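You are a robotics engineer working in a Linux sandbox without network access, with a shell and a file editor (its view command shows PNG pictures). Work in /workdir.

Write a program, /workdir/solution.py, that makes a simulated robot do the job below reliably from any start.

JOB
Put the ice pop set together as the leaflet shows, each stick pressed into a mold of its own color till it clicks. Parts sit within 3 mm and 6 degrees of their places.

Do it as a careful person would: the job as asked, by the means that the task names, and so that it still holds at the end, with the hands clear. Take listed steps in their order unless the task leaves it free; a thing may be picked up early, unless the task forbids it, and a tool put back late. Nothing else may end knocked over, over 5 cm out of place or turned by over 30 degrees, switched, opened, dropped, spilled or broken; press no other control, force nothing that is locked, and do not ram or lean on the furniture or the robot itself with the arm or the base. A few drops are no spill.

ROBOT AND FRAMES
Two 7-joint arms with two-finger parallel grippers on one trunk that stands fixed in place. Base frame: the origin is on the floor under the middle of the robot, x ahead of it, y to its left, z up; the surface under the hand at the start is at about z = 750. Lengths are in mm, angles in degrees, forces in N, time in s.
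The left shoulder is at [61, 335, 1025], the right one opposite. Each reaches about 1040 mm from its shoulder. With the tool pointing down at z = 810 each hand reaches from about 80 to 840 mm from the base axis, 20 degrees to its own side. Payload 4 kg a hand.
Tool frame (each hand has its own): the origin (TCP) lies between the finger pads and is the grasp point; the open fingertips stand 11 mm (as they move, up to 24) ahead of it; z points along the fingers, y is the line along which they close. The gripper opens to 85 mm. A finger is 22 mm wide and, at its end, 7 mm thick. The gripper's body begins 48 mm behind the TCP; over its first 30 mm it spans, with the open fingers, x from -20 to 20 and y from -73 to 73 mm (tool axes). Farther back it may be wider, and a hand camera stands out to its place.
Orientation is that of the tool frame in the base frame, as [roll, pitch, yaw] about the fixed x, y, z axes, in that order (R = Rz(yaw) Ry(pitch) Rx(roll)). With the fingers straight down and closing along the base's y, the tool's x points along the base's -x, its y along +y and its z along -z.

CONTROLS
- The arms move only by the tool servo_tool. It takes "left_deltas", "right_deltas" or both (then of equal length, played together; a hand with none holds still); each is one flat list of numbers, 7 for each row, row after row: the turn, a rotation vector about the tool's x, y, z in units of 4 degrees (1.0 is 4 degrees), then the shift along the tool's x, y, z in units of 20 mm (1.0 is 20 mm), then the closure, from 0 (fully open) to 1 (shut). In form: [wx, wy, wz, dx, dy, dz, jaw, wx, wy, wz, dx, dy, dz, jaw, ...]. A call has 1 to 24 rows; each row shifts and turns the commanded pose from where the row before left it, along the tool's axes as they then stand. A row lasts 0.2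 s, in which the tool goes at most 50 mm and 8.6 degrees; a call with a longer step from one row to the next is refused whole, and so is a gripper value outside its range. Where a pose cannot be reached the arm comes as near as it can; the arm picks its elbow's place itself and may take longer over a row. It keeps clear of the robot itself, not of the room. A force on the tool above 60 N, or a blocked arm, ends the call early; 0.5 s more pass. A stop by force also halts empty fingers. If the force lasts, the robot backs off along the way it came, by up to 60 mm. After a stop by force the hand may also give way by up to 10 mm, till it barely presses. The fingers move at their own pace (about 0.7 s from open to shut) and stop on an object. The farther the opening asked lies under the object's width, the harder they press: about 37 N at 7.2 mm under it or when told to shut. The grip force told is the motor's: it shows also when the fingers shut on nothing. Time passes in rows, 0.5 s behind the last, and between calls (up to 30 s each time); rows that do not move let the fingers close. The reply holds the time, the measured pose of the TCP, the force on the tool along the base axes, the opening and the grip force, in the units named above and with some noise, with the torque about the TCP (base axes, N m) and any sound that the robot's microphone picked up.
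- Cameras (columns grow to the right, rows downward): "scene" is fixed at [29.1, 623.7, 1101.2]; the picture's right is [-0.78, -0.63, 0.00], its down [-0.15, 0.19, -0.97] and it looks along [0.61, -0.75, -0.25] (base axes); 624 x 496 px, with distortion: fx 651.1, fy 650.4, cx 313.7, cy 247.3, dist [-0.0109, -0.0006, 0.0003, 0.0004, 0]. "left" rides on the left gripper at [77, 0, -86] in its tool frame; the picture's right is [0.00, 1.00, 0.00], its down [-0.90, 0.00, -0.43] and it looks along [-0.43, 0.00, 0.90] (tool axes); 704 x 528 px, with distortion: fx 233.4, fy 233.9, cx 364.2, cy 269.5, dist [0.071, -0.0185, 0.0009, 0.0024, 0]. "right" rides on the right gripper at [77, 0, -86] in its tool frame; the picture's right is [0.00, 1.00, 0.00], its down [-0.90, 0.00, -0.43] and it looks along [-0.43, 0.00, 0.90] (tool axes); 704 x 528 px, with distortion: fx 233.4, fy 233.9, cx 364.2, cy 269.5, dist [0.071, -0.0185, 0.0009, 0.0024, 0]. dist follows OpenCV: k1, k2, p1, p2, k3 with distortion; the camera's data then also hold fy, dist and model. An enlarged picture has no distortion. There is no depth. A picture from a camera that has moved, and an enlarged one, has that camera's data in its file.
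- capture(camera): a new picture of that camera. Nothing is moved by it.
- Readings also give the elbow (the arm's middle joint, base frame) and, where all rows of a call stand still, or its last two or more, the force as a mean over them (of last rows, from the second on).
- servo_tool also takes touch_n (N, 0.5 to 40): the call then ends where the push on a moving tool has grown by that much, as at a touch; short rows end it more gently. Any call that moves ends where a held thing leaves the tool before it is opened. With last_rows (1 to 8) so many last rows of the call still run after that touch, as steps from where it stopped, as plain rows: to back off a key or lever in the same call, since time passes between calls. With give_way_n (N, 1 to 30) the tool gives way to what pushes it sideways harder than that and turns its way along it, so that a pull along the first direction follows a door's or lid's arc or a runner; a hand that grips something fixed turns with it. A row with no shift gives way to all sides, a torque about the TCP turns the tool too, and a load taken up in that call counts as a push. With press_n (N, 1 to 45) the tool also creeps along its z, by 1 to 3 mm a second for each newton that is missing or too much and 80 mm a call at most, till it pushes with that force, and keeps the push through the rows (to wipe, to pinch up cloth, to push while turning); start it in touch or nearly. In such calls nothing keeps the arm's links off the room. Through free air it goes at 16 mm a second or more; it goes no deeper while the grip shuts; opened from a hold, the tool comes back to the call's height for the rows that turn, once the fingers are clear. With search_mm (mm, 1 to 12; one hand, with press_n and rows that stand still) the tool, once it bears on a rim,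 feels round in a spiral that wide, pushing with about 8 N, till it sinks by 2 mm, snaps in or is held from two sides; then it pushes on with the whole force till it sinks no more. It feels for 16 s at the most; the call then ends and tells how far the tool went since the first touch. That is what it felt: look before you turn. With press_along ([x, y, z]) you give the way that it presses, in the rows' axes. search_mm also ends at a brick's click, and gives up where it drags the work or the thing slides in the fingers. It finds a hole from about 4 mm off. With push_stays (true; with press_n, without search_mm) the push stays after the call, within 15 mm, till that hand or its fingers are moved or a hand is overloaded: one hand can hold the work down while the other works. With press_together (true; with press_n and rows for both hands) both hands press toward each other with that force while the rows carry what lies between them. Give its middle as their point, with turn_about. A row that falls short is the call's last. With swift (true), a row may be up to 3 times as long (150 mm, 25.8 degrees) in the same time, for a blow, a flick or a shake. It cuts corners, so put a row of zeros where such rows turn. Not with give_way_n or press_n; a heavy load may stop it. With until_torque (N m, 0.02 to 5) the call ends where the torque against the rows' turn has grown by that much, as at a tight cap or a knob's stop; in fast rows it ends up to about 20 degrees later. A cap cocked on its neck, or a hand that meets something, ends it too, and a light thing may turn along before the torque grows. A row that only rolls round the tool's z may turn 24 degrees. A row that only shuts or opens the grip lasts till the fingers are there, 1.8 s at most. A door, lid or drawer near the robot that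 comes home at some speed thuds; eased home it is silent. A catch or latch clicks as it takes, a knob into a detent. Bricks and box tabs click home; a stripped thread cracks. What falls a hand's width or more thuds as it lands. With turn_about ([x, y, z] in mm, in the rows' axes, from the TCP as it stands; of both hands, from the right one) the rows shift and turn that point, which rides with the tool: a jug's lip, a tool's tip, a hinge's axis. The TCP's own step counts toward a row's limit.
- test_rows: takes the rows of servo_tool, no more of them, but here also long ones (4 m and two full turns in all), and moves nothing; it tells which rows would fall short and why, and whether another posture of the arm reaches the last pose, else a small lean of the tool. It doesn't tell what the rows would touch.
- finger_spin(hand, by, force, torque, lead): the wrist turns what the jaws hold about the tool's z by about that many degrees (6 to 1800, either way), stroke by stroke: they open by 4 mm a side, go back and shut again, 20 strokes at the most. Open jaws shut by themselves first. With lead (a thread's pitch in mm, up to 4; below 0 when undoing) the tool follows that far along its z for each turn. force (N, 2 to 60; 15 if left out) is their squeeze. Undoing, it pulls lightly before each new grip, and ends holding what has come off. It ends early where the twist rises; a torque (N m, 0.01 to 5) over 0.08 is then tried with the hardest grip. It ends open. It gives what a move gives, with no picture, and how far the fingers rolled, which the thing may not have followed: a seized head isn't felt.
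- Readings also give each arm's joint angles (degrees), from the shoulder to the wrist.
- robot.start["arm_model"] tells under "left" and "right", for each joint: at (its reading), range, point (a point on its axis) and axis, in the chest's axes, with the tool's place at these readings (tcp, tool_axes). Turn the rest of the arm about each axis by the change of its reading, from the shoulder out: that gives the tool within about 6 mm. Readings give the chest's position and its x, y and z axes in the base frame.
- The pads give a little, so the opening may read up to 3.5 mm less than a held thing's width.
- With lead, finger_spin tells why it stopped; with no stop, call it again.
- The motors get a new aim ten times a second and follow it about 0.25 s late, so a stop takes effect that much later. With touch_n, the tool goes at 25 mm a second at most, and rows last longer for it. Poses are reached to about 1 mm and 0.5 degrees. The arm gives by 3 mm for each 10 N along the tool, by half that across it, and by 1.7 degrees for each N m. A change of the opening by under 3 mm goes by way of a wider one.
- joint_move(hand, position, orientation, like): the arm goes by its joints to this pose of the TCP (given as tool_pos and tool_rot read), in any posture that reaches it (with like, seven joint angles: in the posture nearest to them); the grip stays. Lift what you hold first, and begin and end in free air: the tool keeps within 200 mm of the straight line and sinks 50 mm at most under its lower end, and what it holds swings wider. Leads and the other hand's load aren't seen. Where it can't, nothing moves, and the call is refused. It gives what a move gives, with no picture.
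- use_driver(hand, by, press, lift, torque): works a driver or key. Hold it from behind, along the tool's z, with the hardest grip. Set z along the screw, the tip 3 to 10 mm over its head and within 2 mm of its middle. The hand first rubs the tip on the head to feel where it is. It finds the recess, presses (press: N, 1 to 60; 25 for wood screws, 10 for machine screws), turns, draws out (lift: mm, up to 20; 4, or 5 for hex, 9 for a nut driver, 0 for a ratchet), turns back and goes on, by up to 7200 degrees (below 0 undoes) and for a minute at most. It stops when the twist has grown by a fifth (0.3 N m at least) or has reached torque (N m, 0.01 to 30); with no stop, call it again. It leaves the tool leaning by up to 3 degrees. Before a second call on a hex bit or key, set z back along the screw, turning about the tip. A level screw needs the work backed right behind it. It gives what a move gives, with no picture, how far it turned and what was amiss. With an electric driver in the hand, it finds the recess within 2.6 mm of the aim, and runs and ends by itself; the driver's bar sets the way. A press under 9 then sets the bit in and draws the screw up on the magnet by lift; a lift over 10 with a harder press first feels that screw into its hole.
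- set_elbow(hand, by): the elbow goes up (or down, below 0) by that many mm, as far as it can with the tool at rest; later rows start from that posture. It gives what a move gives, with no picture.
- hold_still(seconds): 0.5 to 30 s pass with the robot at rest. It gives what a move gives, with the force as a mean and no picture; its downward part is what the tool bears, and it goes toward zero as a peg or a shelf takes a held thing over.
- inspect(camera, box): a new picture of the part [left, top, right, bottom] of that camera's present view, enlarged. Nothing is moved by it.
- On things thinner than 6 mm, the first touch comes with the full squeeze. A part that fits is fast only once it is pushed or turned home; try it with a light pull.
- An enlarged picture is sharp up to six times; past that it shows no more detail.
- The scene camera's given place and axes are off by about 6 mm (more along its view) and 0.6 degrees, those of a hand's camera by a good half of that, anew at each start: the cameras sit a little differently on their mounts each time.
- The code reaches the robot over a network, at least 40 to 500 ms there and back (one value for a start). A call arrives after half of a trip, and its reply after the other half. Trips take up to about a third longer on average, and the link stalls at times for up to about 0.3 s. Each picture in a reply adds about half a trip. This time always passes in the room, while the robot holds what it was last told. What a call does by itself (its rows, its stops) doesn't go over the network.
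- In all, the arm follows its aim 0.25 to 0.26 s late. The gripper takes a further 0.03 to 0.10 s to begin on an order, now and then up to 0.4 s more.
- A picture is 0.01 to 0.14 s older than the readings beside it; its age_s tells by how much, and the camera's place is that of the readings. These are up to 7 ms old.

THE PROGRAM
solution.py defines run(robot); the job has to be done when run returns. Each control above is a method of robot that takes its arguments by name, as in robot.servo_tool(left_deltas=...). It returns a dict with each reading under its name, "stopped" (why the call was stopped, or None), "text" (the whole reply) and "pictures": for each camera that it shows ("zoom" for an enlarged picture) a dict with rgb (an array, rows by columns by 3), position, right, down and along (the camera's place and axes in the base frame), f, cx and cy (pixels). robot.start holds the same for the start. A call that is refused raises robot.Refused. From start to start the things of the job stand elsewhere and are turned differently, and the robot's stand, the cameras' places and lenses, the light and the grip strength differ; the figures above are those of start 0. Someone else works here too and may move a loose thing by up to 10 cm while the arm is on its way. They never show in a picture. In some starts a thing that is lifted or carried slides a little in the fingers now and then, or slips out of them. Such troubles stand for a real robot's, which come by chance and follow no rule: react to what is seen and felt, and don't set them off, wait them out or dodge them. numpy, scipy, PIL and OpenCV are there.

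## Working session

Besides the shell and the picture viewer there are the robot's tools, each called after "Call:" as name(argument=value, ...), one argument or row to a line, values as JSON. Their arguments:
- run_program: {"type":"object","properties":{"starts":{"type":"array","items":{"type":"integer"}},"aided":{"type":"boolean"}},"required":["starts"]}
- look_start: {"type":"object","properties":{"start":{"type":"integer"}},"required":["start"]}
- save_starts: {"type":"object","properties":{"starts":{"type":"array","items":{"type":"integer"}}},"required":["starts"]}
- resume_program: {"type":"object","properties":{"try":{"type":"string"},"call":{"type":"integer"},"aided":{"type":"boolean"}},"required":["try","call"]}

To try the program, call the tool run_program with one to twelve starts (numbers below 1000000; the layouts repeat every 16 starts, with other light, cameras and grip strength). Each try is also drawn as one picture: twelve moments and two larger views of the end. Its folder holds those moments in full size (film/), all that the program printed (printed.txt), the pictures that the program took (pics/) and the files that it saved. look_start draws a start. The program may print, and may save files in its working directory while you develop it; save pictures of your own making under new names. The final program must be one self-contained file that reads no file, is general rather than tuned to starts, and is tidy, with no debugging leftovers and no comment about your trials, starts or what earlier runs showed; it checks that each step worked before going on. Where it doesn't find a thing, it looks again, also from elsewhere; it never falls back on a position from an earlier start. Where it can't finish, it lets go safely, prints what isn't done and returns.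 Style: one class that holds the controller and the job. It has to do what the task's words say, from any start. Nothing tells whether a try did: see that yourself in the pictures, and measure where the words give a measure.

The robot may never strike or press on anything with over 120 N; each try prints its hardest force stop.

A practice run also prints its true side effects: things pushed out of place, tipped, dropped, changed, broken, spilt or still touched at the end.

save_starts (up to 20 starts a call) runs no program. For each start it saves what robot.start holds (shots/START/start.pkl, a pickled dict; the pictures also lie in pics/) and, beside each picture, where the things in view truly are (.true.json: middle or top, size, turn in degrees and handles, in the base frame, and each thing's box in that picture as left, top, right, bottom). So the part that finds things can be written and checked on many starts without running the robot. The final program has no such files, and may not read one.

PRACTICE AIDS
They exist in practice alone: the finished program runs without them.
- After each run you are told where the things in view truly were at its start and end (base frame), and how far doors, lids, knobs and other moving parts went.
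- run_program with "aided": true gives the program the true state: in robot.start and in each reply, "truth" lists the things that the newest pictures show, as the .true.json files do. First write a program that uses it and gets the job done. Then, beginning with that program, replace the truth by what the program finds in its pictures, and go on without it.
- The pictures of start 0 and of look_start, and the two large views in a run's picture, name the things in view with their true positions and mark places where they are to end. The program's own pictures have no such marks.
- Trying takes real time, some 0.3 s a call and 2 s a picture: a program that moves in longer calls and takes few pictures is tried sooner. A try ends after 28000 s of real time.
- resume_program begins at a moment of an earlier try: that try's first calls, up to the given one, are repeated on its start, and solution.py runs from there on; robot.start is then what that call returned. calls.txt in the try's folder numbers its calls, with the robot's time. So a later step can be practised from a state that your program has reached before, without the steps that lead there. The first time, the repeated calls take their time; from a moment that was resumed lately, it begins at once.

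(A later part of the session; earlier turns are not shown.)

```bash
cd /workdir; cat src/b_vision.py
```

```text
# ------------------------------------------------------------------------------- seeing

HAND = 1e4
CELL, PLAN_CORNER, PLAN_CELLS = 3, (150, -720), (240, 480)
# How far a part's three turns and three shifts may be off before a fit.
FREE, SEATED, PLACED = (10, 10, 10, 5, 5, 5), (1, 1, 3, 2, 2, 2), (1, 1, 8, 2, 2, 2)
LEVEL, NUDGED = (.1, .1, 3, 1.2, 1.2, .1), (.1, .1, .7, .7, .7, .1)
HELD_FLAT, HELD_ROUND = (1.2, 4, 1.2, 2, .5, 2), (4, 4, 4, 2, .5, 2)
COLOURED, UNSEEN = 130, 3
LOG=lambda *a:None


def part(kind, colour, frame):
    return Record(kind=kind, colour=colour, pose=frame, seated=False, moved=False, turned=False)


def bodies(parts):
    return [apply(thing.pose, body) for thing in parts for body in SOLIDS[thing.kind]]


def aimed(eye, target, heading):
    """The tool pose that puts the camera at the eye, with the target clear of the fingers."""
    z = unit(np.subtract(target, eye))
    y = unit(np.cross(z, turn('z', heading)[:, 0]))
    rotation = np.array([np.cross(y, z), y, z]).T @ turn('y', 14)
    return pose(eye - rotation @ MOUNT[:3, 3], rotation)


def colour_maps(rgb):
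    """How clearly each pixel has each of the set's colours, in bytes; for white, its brightness."""
    image = cv2.GaussianBlur(rgb.astype('f4'), (0, 0), .7)
    some = image[::6, ::6].reshape(-1, 3) + 1
    grey = some[np.argsort(np.ptp(some, axis=1) / some.max(1) + (some.max(1) < 50))[:len(some) // 2]]
    image /= np.median(grey / grey.mean(1, keepdims=True), axis=0)
    hue, saturation, value = cv2.split(cv2.cvtColor(image, cv2.COLOR_RGB2HSV))
    saturation *= value / (value + 15)
    maps = {name: 255 * np.minimum(saturation / full, 1)
            * np.clip((28 - abs((hue - middle + 180) % 360 - 180)) / 10, 0, 1)
            for name, (middle, full) in HUES.items()}
    maps['white'] = np.minimum(image.min(2), 255)
    return {name: layer.astype('u1') for name, layer in maps.items()}


def screened(view):
    """The pixels that show a coloured part."""
    return np.max([view.maps[name] for name in HUES], 0) > COLOURED


def lens(view):
    return np.array([[view.f, 0, view.centre[0]], [0, view.f, view.centre[1]], [0, 0, 1]])


def project(view, points):
    local = (points - view.pose[:3, 3]) @ view.pose[:3, :3]
    depth = np.maximum(local[..., 2:], 1)
    return view.centre + view.f * local[..., :2] / depth, depth[..., 0]


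def sample(image, pixels, outside):
    flat = pixels.astype('f4').reshape(-1, pixels.shape[-2], 2)
    return cv2.remap(image.astype('f4', copy=False), flat, None, cv2.INTER_LINEAR,
                     borderValue=outside).reshape(pixels.shape[:-1])


def cover(view, solids):
    """For each pixel, the top of the highest solid that it may show; the hands top them all."""
    layers = sorted(((body[..., 2].max(), body) for body in solids), key=lambda layer: layer[0])
    image = np.zeros(view.maps['white'].shape, 'f4')
    for top, body in layers + [(HAND, body) for body in view.hands]:
        pixels, depth = project(view, body.reshape(-1, 3))
        if depth.max() > 1:
            hull = cv2.convexHull(np.clip(pixels, -2e4, 2e4).astype('i4'))
            cv2.fillConvexPoly(image, hull, float(top))
            cv2.polylines(image, [hull], True, float(top), 3 + int(2 * view.f / depth.mean()))
    return image


def outline(view, thing):
    """Points on a part's outline in a view, and the ways out of the part there in the picture."""
    if thing.kind in RIMS:
        loops = [apply(thing.pose, rim[::-1]) for rim in RIMS[thing.kind]]
    else:
        loops = [body.reshape(-1, 3) for body in bodies([thing])]
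        loops = [loop[cv2.convexHull(project(view, loop)[0].astype('f4'), returnPoints=False)[:, 0]]
                 for loop in loops]
    corners = [project(view, loop)[0] for loop in loops]
    outward = [unit(np.roll(loop, -1, 0) - loop)[:, ::-1] * (1, -1) for loop in corners]
    points, ways = [], []
    for index, loop in enumerate(loops):
        spots, edge = along_loop(loop, 4 if thing.kind in RIMS else 2.5)
        pixels, depth = project(view, spots)
        shown = np.ones(len(spots), bool)
        for other in range(0 if thing.kind in RIMS else len(loops)):
            if other != index:
                beyond = pixels @ outward[other].T - (outward[other] * corners[other]).sum(1)
                shown &= beyond.max(1) > .6 * view.f / depth
        points.append(spots[shown])
        ways.append(outward[index][edge[shown]])
    return np.vstack(points), np.vstack(ways)


def edges(view, thing, covered, reach):
    """Seeks the picture's edge across each visible point of a part's outline.

    Gives the points, the way in space that moves each across its edge, and how far that edge
    is in mm (nan where none lies within reach). In a far view both are scaled down.
    """
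    points, ways = outline(view, thing)
    pixels, depth = project(view, points)
    shown = sample(covered, pixels, HAND) < points[:, 2] + 3
    points, ways, pixels, depth = points[shown], ways[shown], pixels[shown], depth[shown]
    if not len(points):
        return points, points, depth
    weight = min(330 / np.median(depth), 1)
    span = np.clip(reach / weight * view.f / np.median(depth), 2.5, 80)
    steps = np.arange(-span - 1, span + 1.01, .5)
    line = sample(view.maps[thing.colour], pixels[:, None] + steps[:, None] * ways[:, None], np.nan)
    drop, steps = np.nan_to_num(line[:, :-4] - line[:, 4:]), steps[2:-2]
    crests = drop[:, 1:-1] * (drop[:, 1:-1] >= np.maximum(drop[:, :-2], drop[:, 2:]))
    peak = 1 + (crests * np.exp(-.5 * (steps[1:-1] / span) ** 2)).argmax(1)
    before, top, after = (drop[np.arange(len(peak)), peak + k] for k in (-1, 0, 1))
    offset = steps[peak] + (before - after) / np.minimum(before - 2 * top + after, -1e-3) / 4
    found = (top > (9 if thing.colour == 'white' else 32)) & (top >= np.maximum(before, after))
    across = np.c_[ways, -(ways * (pixels - view.centre)).sum(1) / view.f] @ view.pose[:3, :3].T
    return points, weight * across, weight * np.where(found, offset * depth / view.f, np.nan)


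def leverage(frame, points, across):
    """How a small motion in a frame's axes moves points across their edges."""
    across = across @ frame[:3, :3]
    return np.c_[np.radians(np.cross(apply(inv(frame), points), across)), across]


def robust_step(rows, offsets, scale, spread, drift):
    """The motion that best closes the offsets, with outliers weighed down and a pull to the start."""
    rows, offsets = rows[np.isfinite(offsets)], offsets[np.isfinite(offsets)]
    step, pull = np.zeros(len(spread)), 1 / np.square(spread)
    for _ in range(4):
        weighed = rows.T / (1 + ((offsets - rows @ step) / scale) ** 2) / (3 * scale) ** 2
        step = np.linalg.solve(weighed @ rows + np.diag(pull), weighed @ offsets - pull * drift)
    return step


def refine(thing, sights, spread, axes=np.eye(3), reaches=(7, 5, 4, 3, 2, 1.5, 1, 1)):
    """Fits a part's pose to its outline in some views, each given with its cover.

    The spread is how far each turn and shift, in the given axes, may be off. Gives the share
    of the outline that fits; one that can hardly be seen counts as fitting by half.
    """
    drift = np.zeros(6)
    for reach in reaches:
        points, across, offsets = map(np.concatenate, zip(*(
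            edges(view, thing, covered, reach) for view, covered in sights)))
        frame = pose(thing.pose[:3, 3], axes)
        step = robust_step(leverage(frame, points, across), offsets, reach / 3, spread, drift)
        thing.pose = frame @ motion(step) @ inv(frame) @ thing.pose
        drift += step
    return ((abs(offsets) < 1.5).sum() + 4) / (len(offsets) + 8)


def calibrate(views, things, mounts):
    """Fits the cameras' mounts together with the poses of some level parts."""
    spread = np.r_[np.tile((1, 1, 1, 5, 5, 8), len(mounts)),
                   np.tile((.02, .02, 5, 10, 10, 1), len(things))]
    drift = np.zeros(len(spread))
    for reach in (12, 10, 8, 6, 4, 3, 2, 1.5, 1, 1):
        rows, offsets = [], []
        for view in views:
            covered, mount = cover(view, []), list(mounts).index(view.hand)
            for index, thing in enumerate(things, len(mounts)):
                points, across, offset = edges(view, thing, covered, reach)
                row = np.zeros((len(points), len(spread)))
                row[:, 6 * mount:6 * mount + 6] = -leverage(view.pose, points, across)
                row[:, 6 * index:6 * index + 6] = leverage(thing.pose, points, across)
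                rows.append(row)
                offsets.append(offset)
        step = robust_step(np.vstack(rows), np.concatenate(offsets), reach / 4, spread, drift)
        drift += step
        moves = iter(motion(step.reshape(-1, 6)))
        for hand in mounts:
            mounts[hand] = mounts[hand] @ next(moves)
        for thing in things:
            thing.pose = thing.pose @ next(moves)
        for view in views:
            view.pose = view.tool @ mounts[view.hand]
    return np.mean(abs(np.concatenate(offsets)) < 1)


def plan_view(view, image, height, outside=0):
    """A picture laid out on the plan's grid, as if all that it shows lay at one height."""
    grid = np.transpose([(0, CELL, 0, 0), (CELL, 0, 0, 0), (*PLAN_CORNER, height, 1)])
    warp = lens(view) @ inv(view.pose)[:3] @ grid
    return cv2.warpPerspective(image, warp, PLAN_CELLS[::-1], borderValue=outside,
                               flags=cv2.INTER_LINEAR | cv2.WARP_INVERSE_MAP)


def peaks(values, size, least):
    """The cells that top their surroundings, highest first."""
    cells = np.argwhere((values == ndimage.maximum_filter(values, size)) & (values > least))
    return cells[np.argsort(-values[tuple(cells.T)])]


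def bright_patches(kind, sights, height):
    """The likeliest level poses of the foot or the plate with its middle at a height."""
    top, total, count = height + RIMS[kind][0][0, 2], 0, .1
    for view, covered in sights:
        shown = plan_view(view, covered, top, HAND) < top + 3
        brightness = np.log(view.maps['white'] + np.float32(10))
        total += shown * plan_view(view, brightness - np.median(brightness), top)
        count += shown
    seen = (count > 1).astype('f4')
    plan = seen * (total / count).astype('f4')
    plan -= cv2.GaussianBlur(plan, (0, 0), 6) / (cv2.GaussianBlur(seen, (0, 0), 6) + .01)
    plan = seen * np.clip(plan, -.15, .15)
    best, yaws = np.zeros((2, *PLAN_CELLS))
    for yaw in range(-180, 0, 3):
        shape = np.zeros((111, 111), 'f4')
        for index, rim in enumerate(RIMS[kind]):
            corners = (rim @ turn('z', yaw).T)[:, 1::-1] / CELL + 55
            cv2.fillPoly(shape, [(16 * corners).astype('i4')], float(index == 0), shift=4)
        shape -= cv2.GaussianBlur(shape, (0, 0), 6)
        match = cv2.filter2D(plan, -1, shape, borderType=cv2.BORDER_CONSTANT)
        yaws[match > best], best = yaw, np.maximum(best, match)
    return [pose((*PLAN_CORNER + CELL * cell, height), turn('z', yaws[tuple(cell)]))
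            for cell in peaks(best, 21, 0)[:5]]


def find_white(kind, views, heights, apart=None):
    """The foot or the plate where its outline best fits the views, apart from the other of them."""
    sights = [(view, np.maximum(cover(view, []), HAND * ndimage.maximum_filter(screened(view), 5)))
              for view in views]
    best, guess = 0, pose()
    for frame in (frame for height in heights for frame in bright_patches(kind, sights, height)):
        if apart is None or norm(frame[:3, 3] - apart.pose[:3, 3]) > 60:
            fits = [refine(part(kind, 'white', frame), [sight], FREE)
                    for sight in showing(sights, frame[:3, 3])[:4]]
            LOG('white', kind, frame[:3, 3], sum(fits) / max(len(fits), 3))
            if sum(fits) / max(len(fits), 3) > best:
                best, guess = sum(fits) / max(len(fits), 3), frame
    return part(kind, 'white', guess)


def seeds(views, solids, known, board):
    """For each colour, the places on the table where most views show it, apart from known parts."""
    levels = board[2, 3] + np.arange(-21, 135, 2 * CELL)
    ayes = np.zeros((len(levels), *PLAN_CELLS, len(HUES)), 'u1')
    noes = np.zeros_like(ayes)
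    for view in views:
        covered = cover(view, solids + bodies(known))
        colours = np.dstack([(view.maps[name] > COLOURED) & (cover(view, bodies(
            thing for thing in known if thing.colour == name)) == 0) for name in HUES]).astype('u1')
        covered[screened(view)] = HAND
        for index, height in enumerate(levels):
            ayes[index] += plan_view(view, colours, height)
            noes[index] += (plan_view(view, covered, height, HAND) < height + 3)[..., None]
    places = {}
    for index, colour in enumerate(HUES):
        votes = ayes[..., index].astype('f4')
        votes /= votes + 4 * noes[..., index] + .7 * (ayes.max(-1) > 0) + .8 * (ayes.sum(-1, 'u1') - votes) + 1
        votes = (ndimage.gaussian_filter(votes, (1, 2, 2), mode='constant')
                 - ndimage.uniform_filter(votes, (1, 27, 27)))
        cells = peaks(votes, (5, 7, 7), .12)
        points = np.c_[PLAN_CORNER + CELL * cells[:, 1:], levels[cells[:, 0]]]
        x, y, _ = apply(inv(board), points).T
        places[colour] = points[(abs(x) < 615) & (y < 245)]
    return places


@lru_cache(None)
def silhouettes(kind):
    """Points on a part's outline as seen from each polar angle and bearing, ten degrees apart."""
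    table = np.ones((19, 10, 4, 36), 'f4')
    for polar, bearing in product(range(19), range(10)):
        camera = pose(rotation=turn('ZY', (10 * bearing, 10 * polar + 180))) @ pose((0, 0, -350))
        points = outline(Record(pose=camera, f=1, centre=0), part(kind, None, pose()))[0]
        table[polar, bearing, :3] = points[np.linspace(0, len(points) - 1, 36).astype(int)].T
    return table


@lru_cache(None)
def attitudes():
    return turn('ZXZ', [(yaw, tilt, roll) for tilt in range(0, 181, 15) for roll in range(0, 180, 30)
                        for yaw in np.arange(0, 360, 15 / max(np.sin(np.radians(tilt)), .01))])


def misfit_map(view, covered, colour, seed):
    """For each pixel, how badly the outline of a part of that colour near the seed would lie there.

    The first layer holds if nothing hides the outline, the second is the height below which it is hidden.
    """
    mask = (view.maps[colour] > COLOURED).astype('u1')
    size = project(view, seed)[1] / view.f
    inward, outward = (size * cv2.distanceTransform(m, cv2.DIST_L2, 3) for m in (mask, 1 - mask))
    cost = np.minimum(inward, 6) + np.minimum(outward, 10)
    hidden = np.where(mask | (outward < UNSEEN), 0, np.where(screened(view), HAND, covered))
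    return np.dstack([np.where(covered < HAND, cost, UNSEEN), hidden]).astype('f4')


def misfit(kind, frames, maps):
    """How badly a part's outline fits the views' misfit maps, for each of many poses."""
    total = 0
    for view, layers in maps:
        eye = unit(((view.pose[:3, 3] - frames[:, None, :3, 3]) @ frames[:, :3, :3])[:, 0])
        angles = np.degrees([np.arccos(eye[:, 2]), np.arctan2(abs(eye[:, 1]), abs(eye[:, 0]))])
        camera = (np.vstack([lens(view) @ inv(view.pose)[:3], (0, 0, 1, 0)]) @ frames).astype('f4')
        camera[..., :2] *= np.where(eye[:, None, :2] < 0, -1, 1)
        points = camera @ silhouettes(kind)[tuple(np.rint(angles / 10).astype(int))]
        x, y, depth, height = points.swapaxes(0, 1)
        cost, hidden = cv2.split(cv2.remap(layers, x / depth, y / depth, cv2.INTER_NEAREST,
                                           borderValue=(UNSEEN, 0)))
        total += np.where(height < hidden, UNSEEN, cost).mean(1)
    return total / len(maps)


def likeliest_pose(kind, maps, seed, floor):
    """The least misfit of a part round a seed point and above a floor, and the pose that has it."""
    random, half = np.random.default_rng(0), surface(kind, 8)[:, 2].max()
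    trials = pose(seed, attitudes())[:, None] @ pose([(0, 0, z) for z in range(-30, 31, 10)])
    for size, keep in zip(np.geomspace(1, .15, 12), (60, 45, 30, 24, 20, 16, 12, 10, 8, 6, 4, 2)):
        costs = misfit(kind, trials.reshape(-1, 4, 4), maps).reshape(trials.shape[:2])
        costs += np.maximum(floor - 3 - trials[..., 2, 3] + half * abs(trials[..., 2, 2]), 0) / 5
        order = np.argsort(costs.min(1))[:keep]
        frames = trials[order, costs.argmin(1)[order]]
        steps = random.normal(size=(40, 6)) * (7, 7, 16, 4, 4, 4) * size
        trials = frames[:, None] @ motion(np.vstack([np.zeros(6), steps]))
    return costs.min(), frames[0]


def showing(sights, point):
    """Those of the views with their covers that have a point in the picture."""
    near = sorted(sights, key=lambda sight: norm(sight[0].pose[:3, 3] - point))
    return [(view, covered) for view, covered in near
            if sample(covered, project(view, point[None])[0], HAND)[0] < HAND][:6]


def find_coloured(views, solids, known, missing, board, least_fit):
    """Finds missing parts, given as (kind, colour), among known solids and parts."""
    sights = [(view, cover(view, solids + bodies(known))) for view in views]
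    found, missing = [], list(missing)
    for colour, places in seeds(views, solids, known, board).items():
        for seed in places[:10]:
            kinds = sorted({kind for kind, hue in missing if hue == colour})
            near = showing(sights, seed)
            if not kinds or len(near) < 2 or any(
                    norm(apply(thing.pose, surface(thing.kind, 8)) - seed, axis=1).min() < 14
                    for thing in found if thing.colour == colour):
                continue
            maps = [(view, misfit_map(view, covered, colour, seed)) for view, covered in near]
            x, y, _ = apply(inv(board), seed[None])[0]
            floor = board[2, 3] - (13 if abs(x) < 365 and -45 < y < 195 else 25)
            guesses = [(*likeliest_pose(kind, maps, seed, floor), kind) for kind in kinds]
            _, frame, kind = min(guesses, key=lambda guess: guess[0])
            thing = part(kind, colour, frame)
            thing.fit = refine(thing, near, FREE)
            LOG(colour, seed, len(near), [(g[2][0], round(float(g[0]), 2)) for g in guesses], round(thing.fit, 2))
            if thing.fit > least_fit and all(norm(thing.pose[:3, 3] - other.pose[:3, 3]) > 14 for other in known + found):
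                lay_flat(thing, near, thing.fit)
                found.append(thing)
                missing.remove((thing.kind, colour))
    return found


def lay_flat(thing, sights, fit):
    """Rolls a lying part, round enough to hide a slight roll, onto its flat side if that fits too."""
    roll = np.degrees(np.arctan(thing.pose[2, 0] / (thing.pose[2, 1] + 1e-9)))
    if thing.kind == 'mold' and abs(thing.pose[2, 2]) < .2 and abs(roll) < 10:
        flat = part(thing.kind, thing.colour, thing.pose @ pose(rotation=turn('z', -roll)))
        if refine(flat, sights, NUDGED, reaches=(2, 1.5, 1)) > fit - .03:
            thing.pose = flat.pose


def find_held(thing, sights, tool):
    """Fits a part to where the fingers had it, or to where it has slid between them."""
    pads, expected = tool @ pose((0, 0, 12)), thing.pose
    spread = HELD_ROUND if thing.kind == 'mold' else HELD_FLAT
    fit = refine(thing, sights, spread, tool[:3, :3])
    if fit < .8:
        white = thing.kind in RIMS
        angles, shifts = (range(-12, 13, 12), range(-10, 11, 10)) if white else (
            range(-180, 180, 6), range(-24, 25, 4))
        slides = np.array(list(product([0], angles, [0], shifts, [0], shifts)))
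        frames = pads @ motion(slides) @ inv(pads) @ expected
        if not white:
            maps = [(view, misfit_map(view, covered, thing.colour, expected[:3, 3]))
                    for view, covered in sights]
            costs = misfit(thing.kind, frames, maps) + norm(slides, axis=1) / 200
            frames = frames[np.argsort(costs)[:6]]
        for frame in frames:
            slid = part(thing.kind, thing.colour, frame)
            better = refine(slid, sights, spread, tool[:3, :3])
            if better > fit + .06:
                fit, thing.pose = better, slid.pose
    return fit


def read_panel(view, page):
    """The colours of the six molds in the leaflet's view from above, or None if it is unclear."""
    grid = np.stack(np.meshgrid(np.arange(0., 240), np.arange(0., 150), 0), -1)[:, :, 0]
    pixels = project(view, apply(page, grid))[0]
    colours = [name for name in HUES if name != 'blue']
    maps = np.array([cv2.blur(sample(view.maps[name], pixels, 0), (13, 7)) for name in colours])
    spots, gaps = (np.array([np.roll(maps, (-round(y * down), -round(x * .535)), (1, 2))
                             for x, y in HOLES]) for down in (.5, 0))
    match = spots.max(1).min(0) - gaps.max((0, 1))
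    row, column = np.unravel_index(match.argmax(), match.shape)
    layout = [colours[index] for index in spots[:, :, row, column].argmax(1)]
    LOG('leaflet', row, column, match.max(), layout)
    return layout if match.max() > 70 and sorted(layout) == sorted(2 * colours) else None
```

```bash
cd /workdir; sed -n 1,400p src/c_job.py
```

```text
# ------------------------------------------------------------------------------ the job

STEPS = ('leg', 'plate', 'mold', 'stick')
# How far above its seat each part is clear of what takes it, and the push that seats it.
ENTRY = {'leg': 20, 'plate': 14, 'mold': 70, 'stick': 50}
PUSH = {'leg': 10, 'plate': 10, 'mold': 6, 'stick': 15}
# Lower than this above its seat a stick binds in its mold and would lift it.
BINDING = 28
# The tilts in which each part rests on the table, and the radius of a view that holds it.
RESTS = {'leg': [(90, -90)], 'plate': [(0,)], 'mold': [(0,), (86, -86)], 'stick': [(104, -104)]}
SIZE = {'leg': 65, 'plate': 125, 'mold': 65, 'stick': 65}
OTHER = {'left': 'right', 'right': 'left'}
HALF_TURNS = pose(rotation=turn('z', (0, 180)))
HEADINGS = range(0, 360, 45)


class Trouble(Exception):
    """A step did not go as planned."""


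class Assembler:
    """Finds the parts with the hand cameras and fits them, one hand working at a time."""

    def __init__(self, robot):
        self.robot, self.reading = robot, robot.start
        chest = pose(self.reading['chest position'], np.transpose(self.reading['chest axes']))
        self.arms = {hand: read_arm(robot.start['arm_model'][hand], chest) for hand in SIDES}
        self.mounts = dict.fromkeys(SIDES, MOUNT)
        self.closure = dict.fromkeys(SIDES, 0)
        self.random = np.random.default_rng(0)
        self.parked, self.held, self.setbacks, self.clicked = set(), None, 0, False
        self.fixtures, self.parts, self.places = [], [], []
        # Until the board is found, the hands keep high above the middle of the table.
        self.board, self.table = pose((560, 0, 775)), 870
        self.ground = skin([box((780, 1100), (-500, 500), (1030, 1040))], 10)

    # ---- readings

    def tool(self, hand):
        return pose(self.reading[f'{hand}_tool_pos'], turn('xyz', self.reading[f'{hand}_tool_rot']))

    def joints(self, hand):
        return np.array(self.reading[f'{hand}_joint angles'])

    def opening(self, hand):
        return np.float64(self.reading[f'{hand}_gripper_width'])

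    def holds(self, hand):
        return self.held is not None and self.held.hand == hand

    # ---- free room

    def room(self, things, middle=None):
        """The terrain with these things in it: all of it roughly, or finely round a middle."""
        points = np.vstack([self.ground] + [apply(thing.pose, surface(thing.kind, 1.6))
                                            for thing in things])
        if middle is None:
            return terrain(points, (500, 0), 900, 4, [8], self.table)
        return terrain(points, middle, 130, 1, CROWDING, self.table)

    def others(self, thing):
        return [other for other in self.parts if other is not thing]

    def lying(self):
        return self.others(self.held and self.held.thing)

    def outer_points(self, hand):
        """Points on a hand and on what it holds, in the tool's frame."""
        points = [HAND_POINTS, thinned(opened(FINGER_POINTS, self.opening(hand)), 8)]
        if self.holds(hand):
            points.append(apply(inv(self.held.grasp), surface(self.held.thing.kind, 8)))
        return np.vstack(points)

    def ceiling(self):
        """A height that is well above all the parts that are not in a hand."""
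        tops = [body[..., 2].max() for body in bodies(self.lying()) + self.fixtures]
        return max(tops, default=self.table) + 22

    def aloft(self, hand, tool):
        """A tool pose, raised until the hand and its load are above all the parts."""
        lowest = apply(tool, self.outer_points(hand))[:, 2].min()
        return raised(tool, max(self.ceiling() - lowest, 0))

    def hand_room(self, tools, things):
        """How far the hand's body and the wrist stay above some things, for each pose."""
        return headroom(self.room(things), apply(tools, HAND_POINTS))[8]

    # ---- motion

    def servo(self, hand, rows, **options):
        for first in range(0, len(rows), 24):
            deltas = [float(value) for row in rows[first:first + 24]
                      for value in (*row[:3] / 4, *row[3:] / 20, self.closure[hand])]
            self.reading = self.robot.servo_tool(**{f'{hand}_deltas': deltas}, **options)
            self.clicked |= bool(re.search('heard:.*(snap|click)', self.reading['text']))
            if self.reading['stopped']:
                break
        self.check_hold(hand)

    def check_hold(self, hand):
        if self.holds(hand) and self.opening(hand) < self.held.width / 2:
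            raise Trouble(f'the {name(self.held.thing)} slipped out')

    def slide(self, hand, goal, step, **options):
        """Goes straight to a pose, so many mm a row, and tells how far above it the tool ends."""
        way = difference(self.tool(hand), goal)
        count = int(max(norm(way[3:]) / step, norm(way[:3]) / 5)) + 1
        poses = motion(np.linspace(0 * way, way, count + 1))
        self.servo(hand, [difference(*pair) for pair in zip(poses, poses[1:])], **options)
        return self.tool(hand)[2, 3] - goal[2, 3]

    def grip(self, hand, opening):
        closure = float(np.clip(1 - opening / 85, 0, 1))
        if closure != self.closure[hand]:
            self.closure[hand] = closure
            self.servo(hand, [np.zeros(6)])

    def rise(self, hand):
        """Draws a hand straight up, gently at first, until it is above all the parts."""
        goal = self.aloft(hand, self.tool(hand))
        if goal[2, 3] > self.tool(hand)[2, 3] + 30:
            self.slide(hand, raised(self.tool(hand), 22), 6)
        if goal[2, 3] > self.tool(hand)[2, 3] + 3 and self.slide(hand, goal, 22) < -15:
            raise Trouble(f'the {hand} hand could not rise')

    def hop(self, hand, goal, angles):
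        """One move by the joints, to the posture nearest to some angles; tells if it was taken."""
        orientation = Rotation.from_matrix(goal[:3, :3]).as_euler('xyz', degrees=True)
        try:
            self.reading = self.robot.joint_move(hand=hand, position=goal[:3, 3].tolist(),
                                                 orientation=orientation.tolist(), like=angles.tolist())
        except self.robot.Refused:
            return False
        self.check_hold(hand)
        if self.reading['stopped']:
            raise Trouble(f"the {hand} arm was stopped: {self.reading['stopped']}")
        return True

    def edge(self, hand, goal):
        """A short move in the arm's present posture: by the joints if it can, as that is more exact."""
        angles, strain = postures(self.arms[hand], goal[None])
        near = np.isfinite(strain) & (abs(angles - self.joints(hand)).max(-1) < 35)
        if not (near.any() and self.hop(hand, goal, self.joints(hand))):
            self.slide(hand, goal, 5, touch_n=8)
        if norm(difference(goal, self.tool(hand))) > 5:
            raise Trouble(f'the {hand} hand fell short of its aim')

    def swing(self, hand, end, goal=None):
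        """Turns the joints evenly to some angles, in pieces over which the tool keeps fairly straight.

        No piece ends with the wrist stretched out, where a pose leaves the posture open.
        """
        path = np.linspace(self.joints(hand), end, 21)
        tools = forward(self.arms[hand], path)[0]
        track = tools[:, :3, 3]
        if (norm(track - np.linspace(track[0], track[-1], 21), axis=1).max() < 150
                and track[:, 2].min() > track[[0, -1], 2].min() - 35
                and self.hop(hand, tools[-1] if goal is None else goal, end)):
            return True
        middle = path[max(range(4, 17), key=lambda k: min(abs(path[k, 5]), 20) - abs(k - 10))]
        return abs(end - path[0]).max() > 25 and self.swing(hand, middle) and self.swing(hand, end, goal)

    def links(self, hand, angles):
        """The tool's poses and points along the arm, from the shoulder out, for rows of joint angles."""
        tools, joints = forward(self.arms[hand], angles)
        chain = [joints[:, 1], joints[:, 3], joints[:, 5], tools[:, :3, 3]]
        return tools, np.hstack([np.linspace(*pair, 5, axis=1) for pair in zip(chain, chain[1:])])

    def ways(self, hand, start, end, first_spread):
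        """Lists of postures by which the arm passes all things and the other arm, direct ones first."""
        land, points = self.room(self.lying()), self.outer_points(hand)
        barred = np.vstack([self.links(OTHER[hand], self.joints(OTHER[hand])[None])[1][0],
                            self.robot.start['pictures']['scene']['position']])

        def clearances(first, last):
            tools, arm = self.links(hand, np.linspace(first, last, int(abs(last - first).max() / 2) + 2))
            x, y, _ = (tools[:, :3, 3] - self.board[:3, 3]).T
            over_table = np.minimum(x + 240, 480 - abs(y))
            return np.array([headroom(land, apply(tools, points))[8] - 12,
                             headroom(land, arm[:, 4:10])[8] - 90,
                             norm(arm[:, :, None] - barred, axis=-1).min((1, 2)) - 190,
                             arm[:, 10:, 0].min(1) - 165, 660 - abs(tools[:, 1, 3]),
                             over_table if self.holds(hand) else tools[:, 0, 3]])

        least = np.minimum(np.minimum(clearances(start, start), clearances(end, end)) - 3, 0)[:, :1]
        limits = self.arms[hand].limits + [[12], [-12]]
        for spread in np.linspace(first_spread, 45, 120):
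            via = np.clip((start + end) / 2 + spread * self.random.normal(size=7), *limits)
            way = [via, end] if spread else [end]
            if all((clearances(*pair) > least).all() for pair in zip([start] + way, way)):
                yield way

    def travel(self, hand, goals, then=None):
        """Takes a hand to the handiest of some poses, in a posture that also suits the pose after it."""
        self.parked.discard(hand)
        goals, spread = np.reshape(goals, (-1, 4, 4)), 0
        angles, strain = postures(self.arms[hand], goals)
        if then is not None:
            strain = np.maximum(strain, np.minimum(postures(self.arms[hand], then[None])[1], 50))
        for _ in range(8):
            cost = strain + abs(angles - self.joints(hand)).max(-1) / 50
            index = np.unravel_index(cost.argmin(), cost.shape)
            if np.isinf(cost[index]):
                break
            way = next(self.ways(hand, self.joints(hand), angles[index], spread), None)
            LOG('travel', hand, way and len(way), self.joints(hand).round(), angles[index].round(), round(cost[index], 1))
            if way and all(self.swing(hand, via) for via in way[:-1]) and self.swing(hand, way[-1], goals[index[0]]):
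                return
            strain[abs(angles - angles[index]).max(-1) < (1 if way else 25)] = np.inf
            spread = 15 if way else spread
        raise Trouble(f'the {hand} arm has no free way')

    def park(self, hand):
        """Takes a hand aside, to where its camera overlooks the other's work."""
        if hand not in self.parked:
            eye, target = np.array((350, 560 * SIDES[hand], 1170)), self.board[:3, 3] + (0, 0, 70)
            self.travel(hand, [aimed(eye, target, heading) for heading in HEADINGS])
            self.parked.add(hand)

    # ---- looking

    def look(self, hand, target, radius):
        """An enlarged picture of what lies within a radius of the target."""
        camera, tool = self.robot.start['pictures'][hand], self.tool(hand)
        view = Record(hand=hand, tool=tool, pose=tool @ self.mounts[hand], f=camera['f'],
                      centre=np.array((camera['cx'], camera['cy'])),
                      hands=hand_solids(tool, self.opening(hand))[:-len(WRIST)]
                      + hand_solids(self.tool(OTHER[hand]), self.opening(OTHER[hand])))
        size = np.array(camera['rgb'].shape[1::-1])
        middle, depth = project(view, np.array(target))
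        half = size / 2 * np.clip(2 * radius * view.f / depth / size[1], 1 / 6, 1)
        middle = np.clip(middle, half, size - half)
        frame = np.r_[middle - half, middle + half].astype(int)
        reply = self.robot.inspect(camera=hand, box=frame.tolist())
        picture = reply['pictures']['zoom']
        view.f, view.centre = picture['f'], np.array((picture['cx'], picture['cy']))
        view.maps = colour_maps(picture['rgb'])
        KEEP(self, view, picture, reply)
        return view

    def look_from(self, hand, eye, target, radius, headings=HEADINGS):
        self.park(OTHER[hand])
        self.grip(hand, 85)
        self.travel(hand, [aimed(np.array(eye), target, heading) for heading in headings])
        return self.look(hand, target, radius)

    def look_with_both(self, target, radius):
        return [self.look(hand, target, radius) for hand in SIDES]

    def sights(self, thing, views):
        """Some views, each with the cover of all that may hide a part there."""
        return [(view, cover(view, self.fixtures + bodies(self.others(thing)))) for view in views]

    def find_board(self):
        """Finds the foot and the plate, and on them measures how the cameras sit on the hands."""
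        for shift in (0, 60, -60):
            views = [self.look_from(hand, (x + shift, 130 * side, 1150), (560 + x / 8, 50 * side, 770), 330)
                     for hand, side in SIDES.items() for x in (580, 380)[::side]]
            plate = find_white('plate', views, [776])
            foot = find_white('foot', views, [775], plate)
            mounts = dict(self.mounts)
            if calibrate(views, [foot, plate], mounts) > .6:
                break
        else:
            raise Trouble('the foot and the plate are not to be seen')
        self.mounts, self.parts = mounts, [foot, plate]
        self.lay_out(foot)
        middle = apply(foot.pose, np.array([(0, 70, 0)]))[0]
        for hand, side in list(SIDES.items())[::-1]:
            for x, y, z, heading in ((-110, 0, 250, 210), (-30, -40, 250, 290), (-10, 30, 230, 370)):
                views.append(self.look_from(hand, middle + (x, y * side, z), middle, 150,
                                            [(heading + by) * side for by in (-20, 0, 20)]))
            views.append(self.look(OTHER[hand], middle, 170))
        agreement = calibrate(views, [foot, plate], self.mounts)
        LOG('calibrated', agreement, foot.pose[:3, 3], plate.pose[:3, 3], [m[:3, 3] for m in self.mounts.values()])
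        if agreement < .5:
            raise Trouble('the cameras could not be measured')
        self.lay_out(foot)

    def lay_out(self, foot):
        """Sets the board, its fixtures and the leaflet round the foot."""
        foot.seated = True
        self.board, self.table = foot.pose, foot.pose[2, 3] - 25
        self.fixtures = [apply(self.board, body) for body in FIXTURES]
        self.ground = apply(self.board, np.vstack([skin([BOARD[1:], PAGE], 2), skin([CLUTTER], 6),
                                                   skin(FIXTURES, 1.6)]))

    def read_leaflet(self):
        """Lists the places to be filled, with the colours that the leaflet gives them."""
        page = self.board @ LEAFLET
        panel = apply(page, np.array([(124, 72, 0)]))[0]
        for hand, offset in (('left', (-300, 120, 230)), ('right', (-280, 0, 220)), ('right', (-200, -80, 280))):
            layout = read_panel(self.look_from(hand, panel + offset, panel, 110), page)
            if layout:
                break
        else:
            raise Trouble('the leaflet could not be read')

        def place(kind, colour, base, position, yaw=0, rank=0):
            self.places.append(Record(kind=kind, colour=colour, base=base, thing=None, rank=rank,
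                                      load=None, offset=pose(position, turn('z', yaw))))
            return self.places[-1]

        foot = Record(thing=self.parts[0])
        plate = place('plate', 'white', foot, (0, 0, 77))
        for at in SOCKETS:
            place('leg', 'blue', foot, (*at, 35), 90).load = plate
        for at, colour in zip(HOLES, layout):
            mold = place('mold', colour, plate, (*at, -35), rank=at[0] != 0)
            mold.load = place('stick', colour, mold, (0, 0, 41), rank=at[1] < 0)
        self.places.sort(key=lambda place: (STEPS.index(place.kind), place.rank))

    def seat(self, place):
        """The pose that a part is to have in a place."""
        base = place.base
        return (base.thing.pose if base.thing else self.seat(base)) @ place.offset

    def nearest_seat(self, thing, place):
        """Of the two ways round in which a part can sit in a place, the one nearer to its pose."""
        return max(self.seat(place) @ HALF_TURNS, key=lambda frame: frame[:3, 0] @ thing.pose[:3, 0])

    def within(self, thing, place, height=3.5, angle=6):
        """Whether a part stands true in a place of its own, at most so high above the seat."""
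        error = difference(self.nearest_seat(thing, place), thing.pose)
        return ((thing.kind, thing.colour) == (place.kind, place.colour)
                and norm(error[:3]) < angle and norm(error[3:5]) < 3.5 and -3.5 < error[5] < height)

    def entered(self, thing, place):
        return self.within(thing, place, BINDING if thing.kind == 'stick' else ENTRY[thing.kind] / 2, 10)

    def settle(self, thing, place):
        """Counts a part as fitted, and from now on as turned the way that its place is."""
        if thing.kind == 'plate':
            thing.pose = thing.pose @ inv(self.nearest_seat(thing, place)) @ self.seat(place)
        else:
            thing.pose = self.seat(place)
        thing.seated, place.thing = True, thing

    def missing(self):
        wanted = [(place.kind, place.colour) for place in self.places]
        for thing in self.parts[1:]:
            wanted.remove((thing.kind, thing.colour))
        return wanted

    def survey(self):
        """Looks over the whole table: checks the known parts and seeks the others."""
        middle = self.board[:3, 3]
        for attempt in range(3):
            views = []
            for hand in sorted(SIDES, key=self.parked.__contains__):
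                for x, y in ((350, 80), (620, 70), (610, 270), (340, 270), (340, 450), (580, 460)):
                    eye = np.array((x, y * SIDES[hand] + middle[1] / 3, self.table + 335))
                    ahead = x - 50 if attempt == 1 else middle[0] + (x - 480) * .45
                    target = (ahead, eye[1] * (1.05 if attempt else .9), self.table + 20)
                    eye += self.random.uniform(-1, 1, 3) * (35, 35, 10) * (attempt + self.setbacks > 0)
                    views.append(self.look_from(hand, eye, target, 330 if attempt else 270))
            self.update(views)
            if not self.missing():
                break
        LOG('survey', self.missing())

    def refit(self, thing, views, spread):
        sights = showing(self.sights(thing, views), thing.pose[:3, 3])
        fit = refine(thing, sights, spread) if sights else 0
        lay_flat(thing, sights, fit)
        LOG('check', thing.colour, thing.kind, thing.seated, round(fit, 2), ERR(thing))
        return fit

    def check_rack(self, views):
        """Checks the fitted parts; one that is hard to see is vouched for by what it bears."""
        foot = self.parts[0]
        fit = self.refit(foot, views, SEATED)
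        if fit < .55:
            moved = find_white('foot', views, [self.table + 25])
            if refine(moved, self.sights(foot, views), SEATED) > max(fit + .1, .5):
                foot.pose = moved.pose
        filled = [(place, place.thing) for place in self.places if place.thing]
        for place, thing in filled:
            thing.pose = self.seat(place)
            thing.seated = self.refit(thing, views, SEATED) > .35 and self.within(thing, place)
            if thing.kind != 'plate':
                thing.pose = self.seat(place)
        for place, thing in filled:
            thing.seated |= bool(place.load and place.load.thing and place.load.thing.seated)
            place.thing = thing if thing.seated else None

    def update(self, views):
        """Brings the list of parts into agreement with some views."""
        self.check_rack(views)
        self.parts = [thing for thing in self.parts if thing.seated or self.refit(thing, views, FREE) > .7]
        if ('plate', 'white') in self.missing():
            plate = find_white('plate', views, self.table + np.array((14, 26, 45, 102)), self.parts[0])
            if self.refit(plate, views, FREE) > .6:
                self.parts.append(plate)
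        for least_fit in (.8, .7, .6):
            if self.missing():
                for thing in find_coloured(views, self.fixtures, self.parts, self.missing(), self.board, least_fit):
                    self.parts.append(thing)
```

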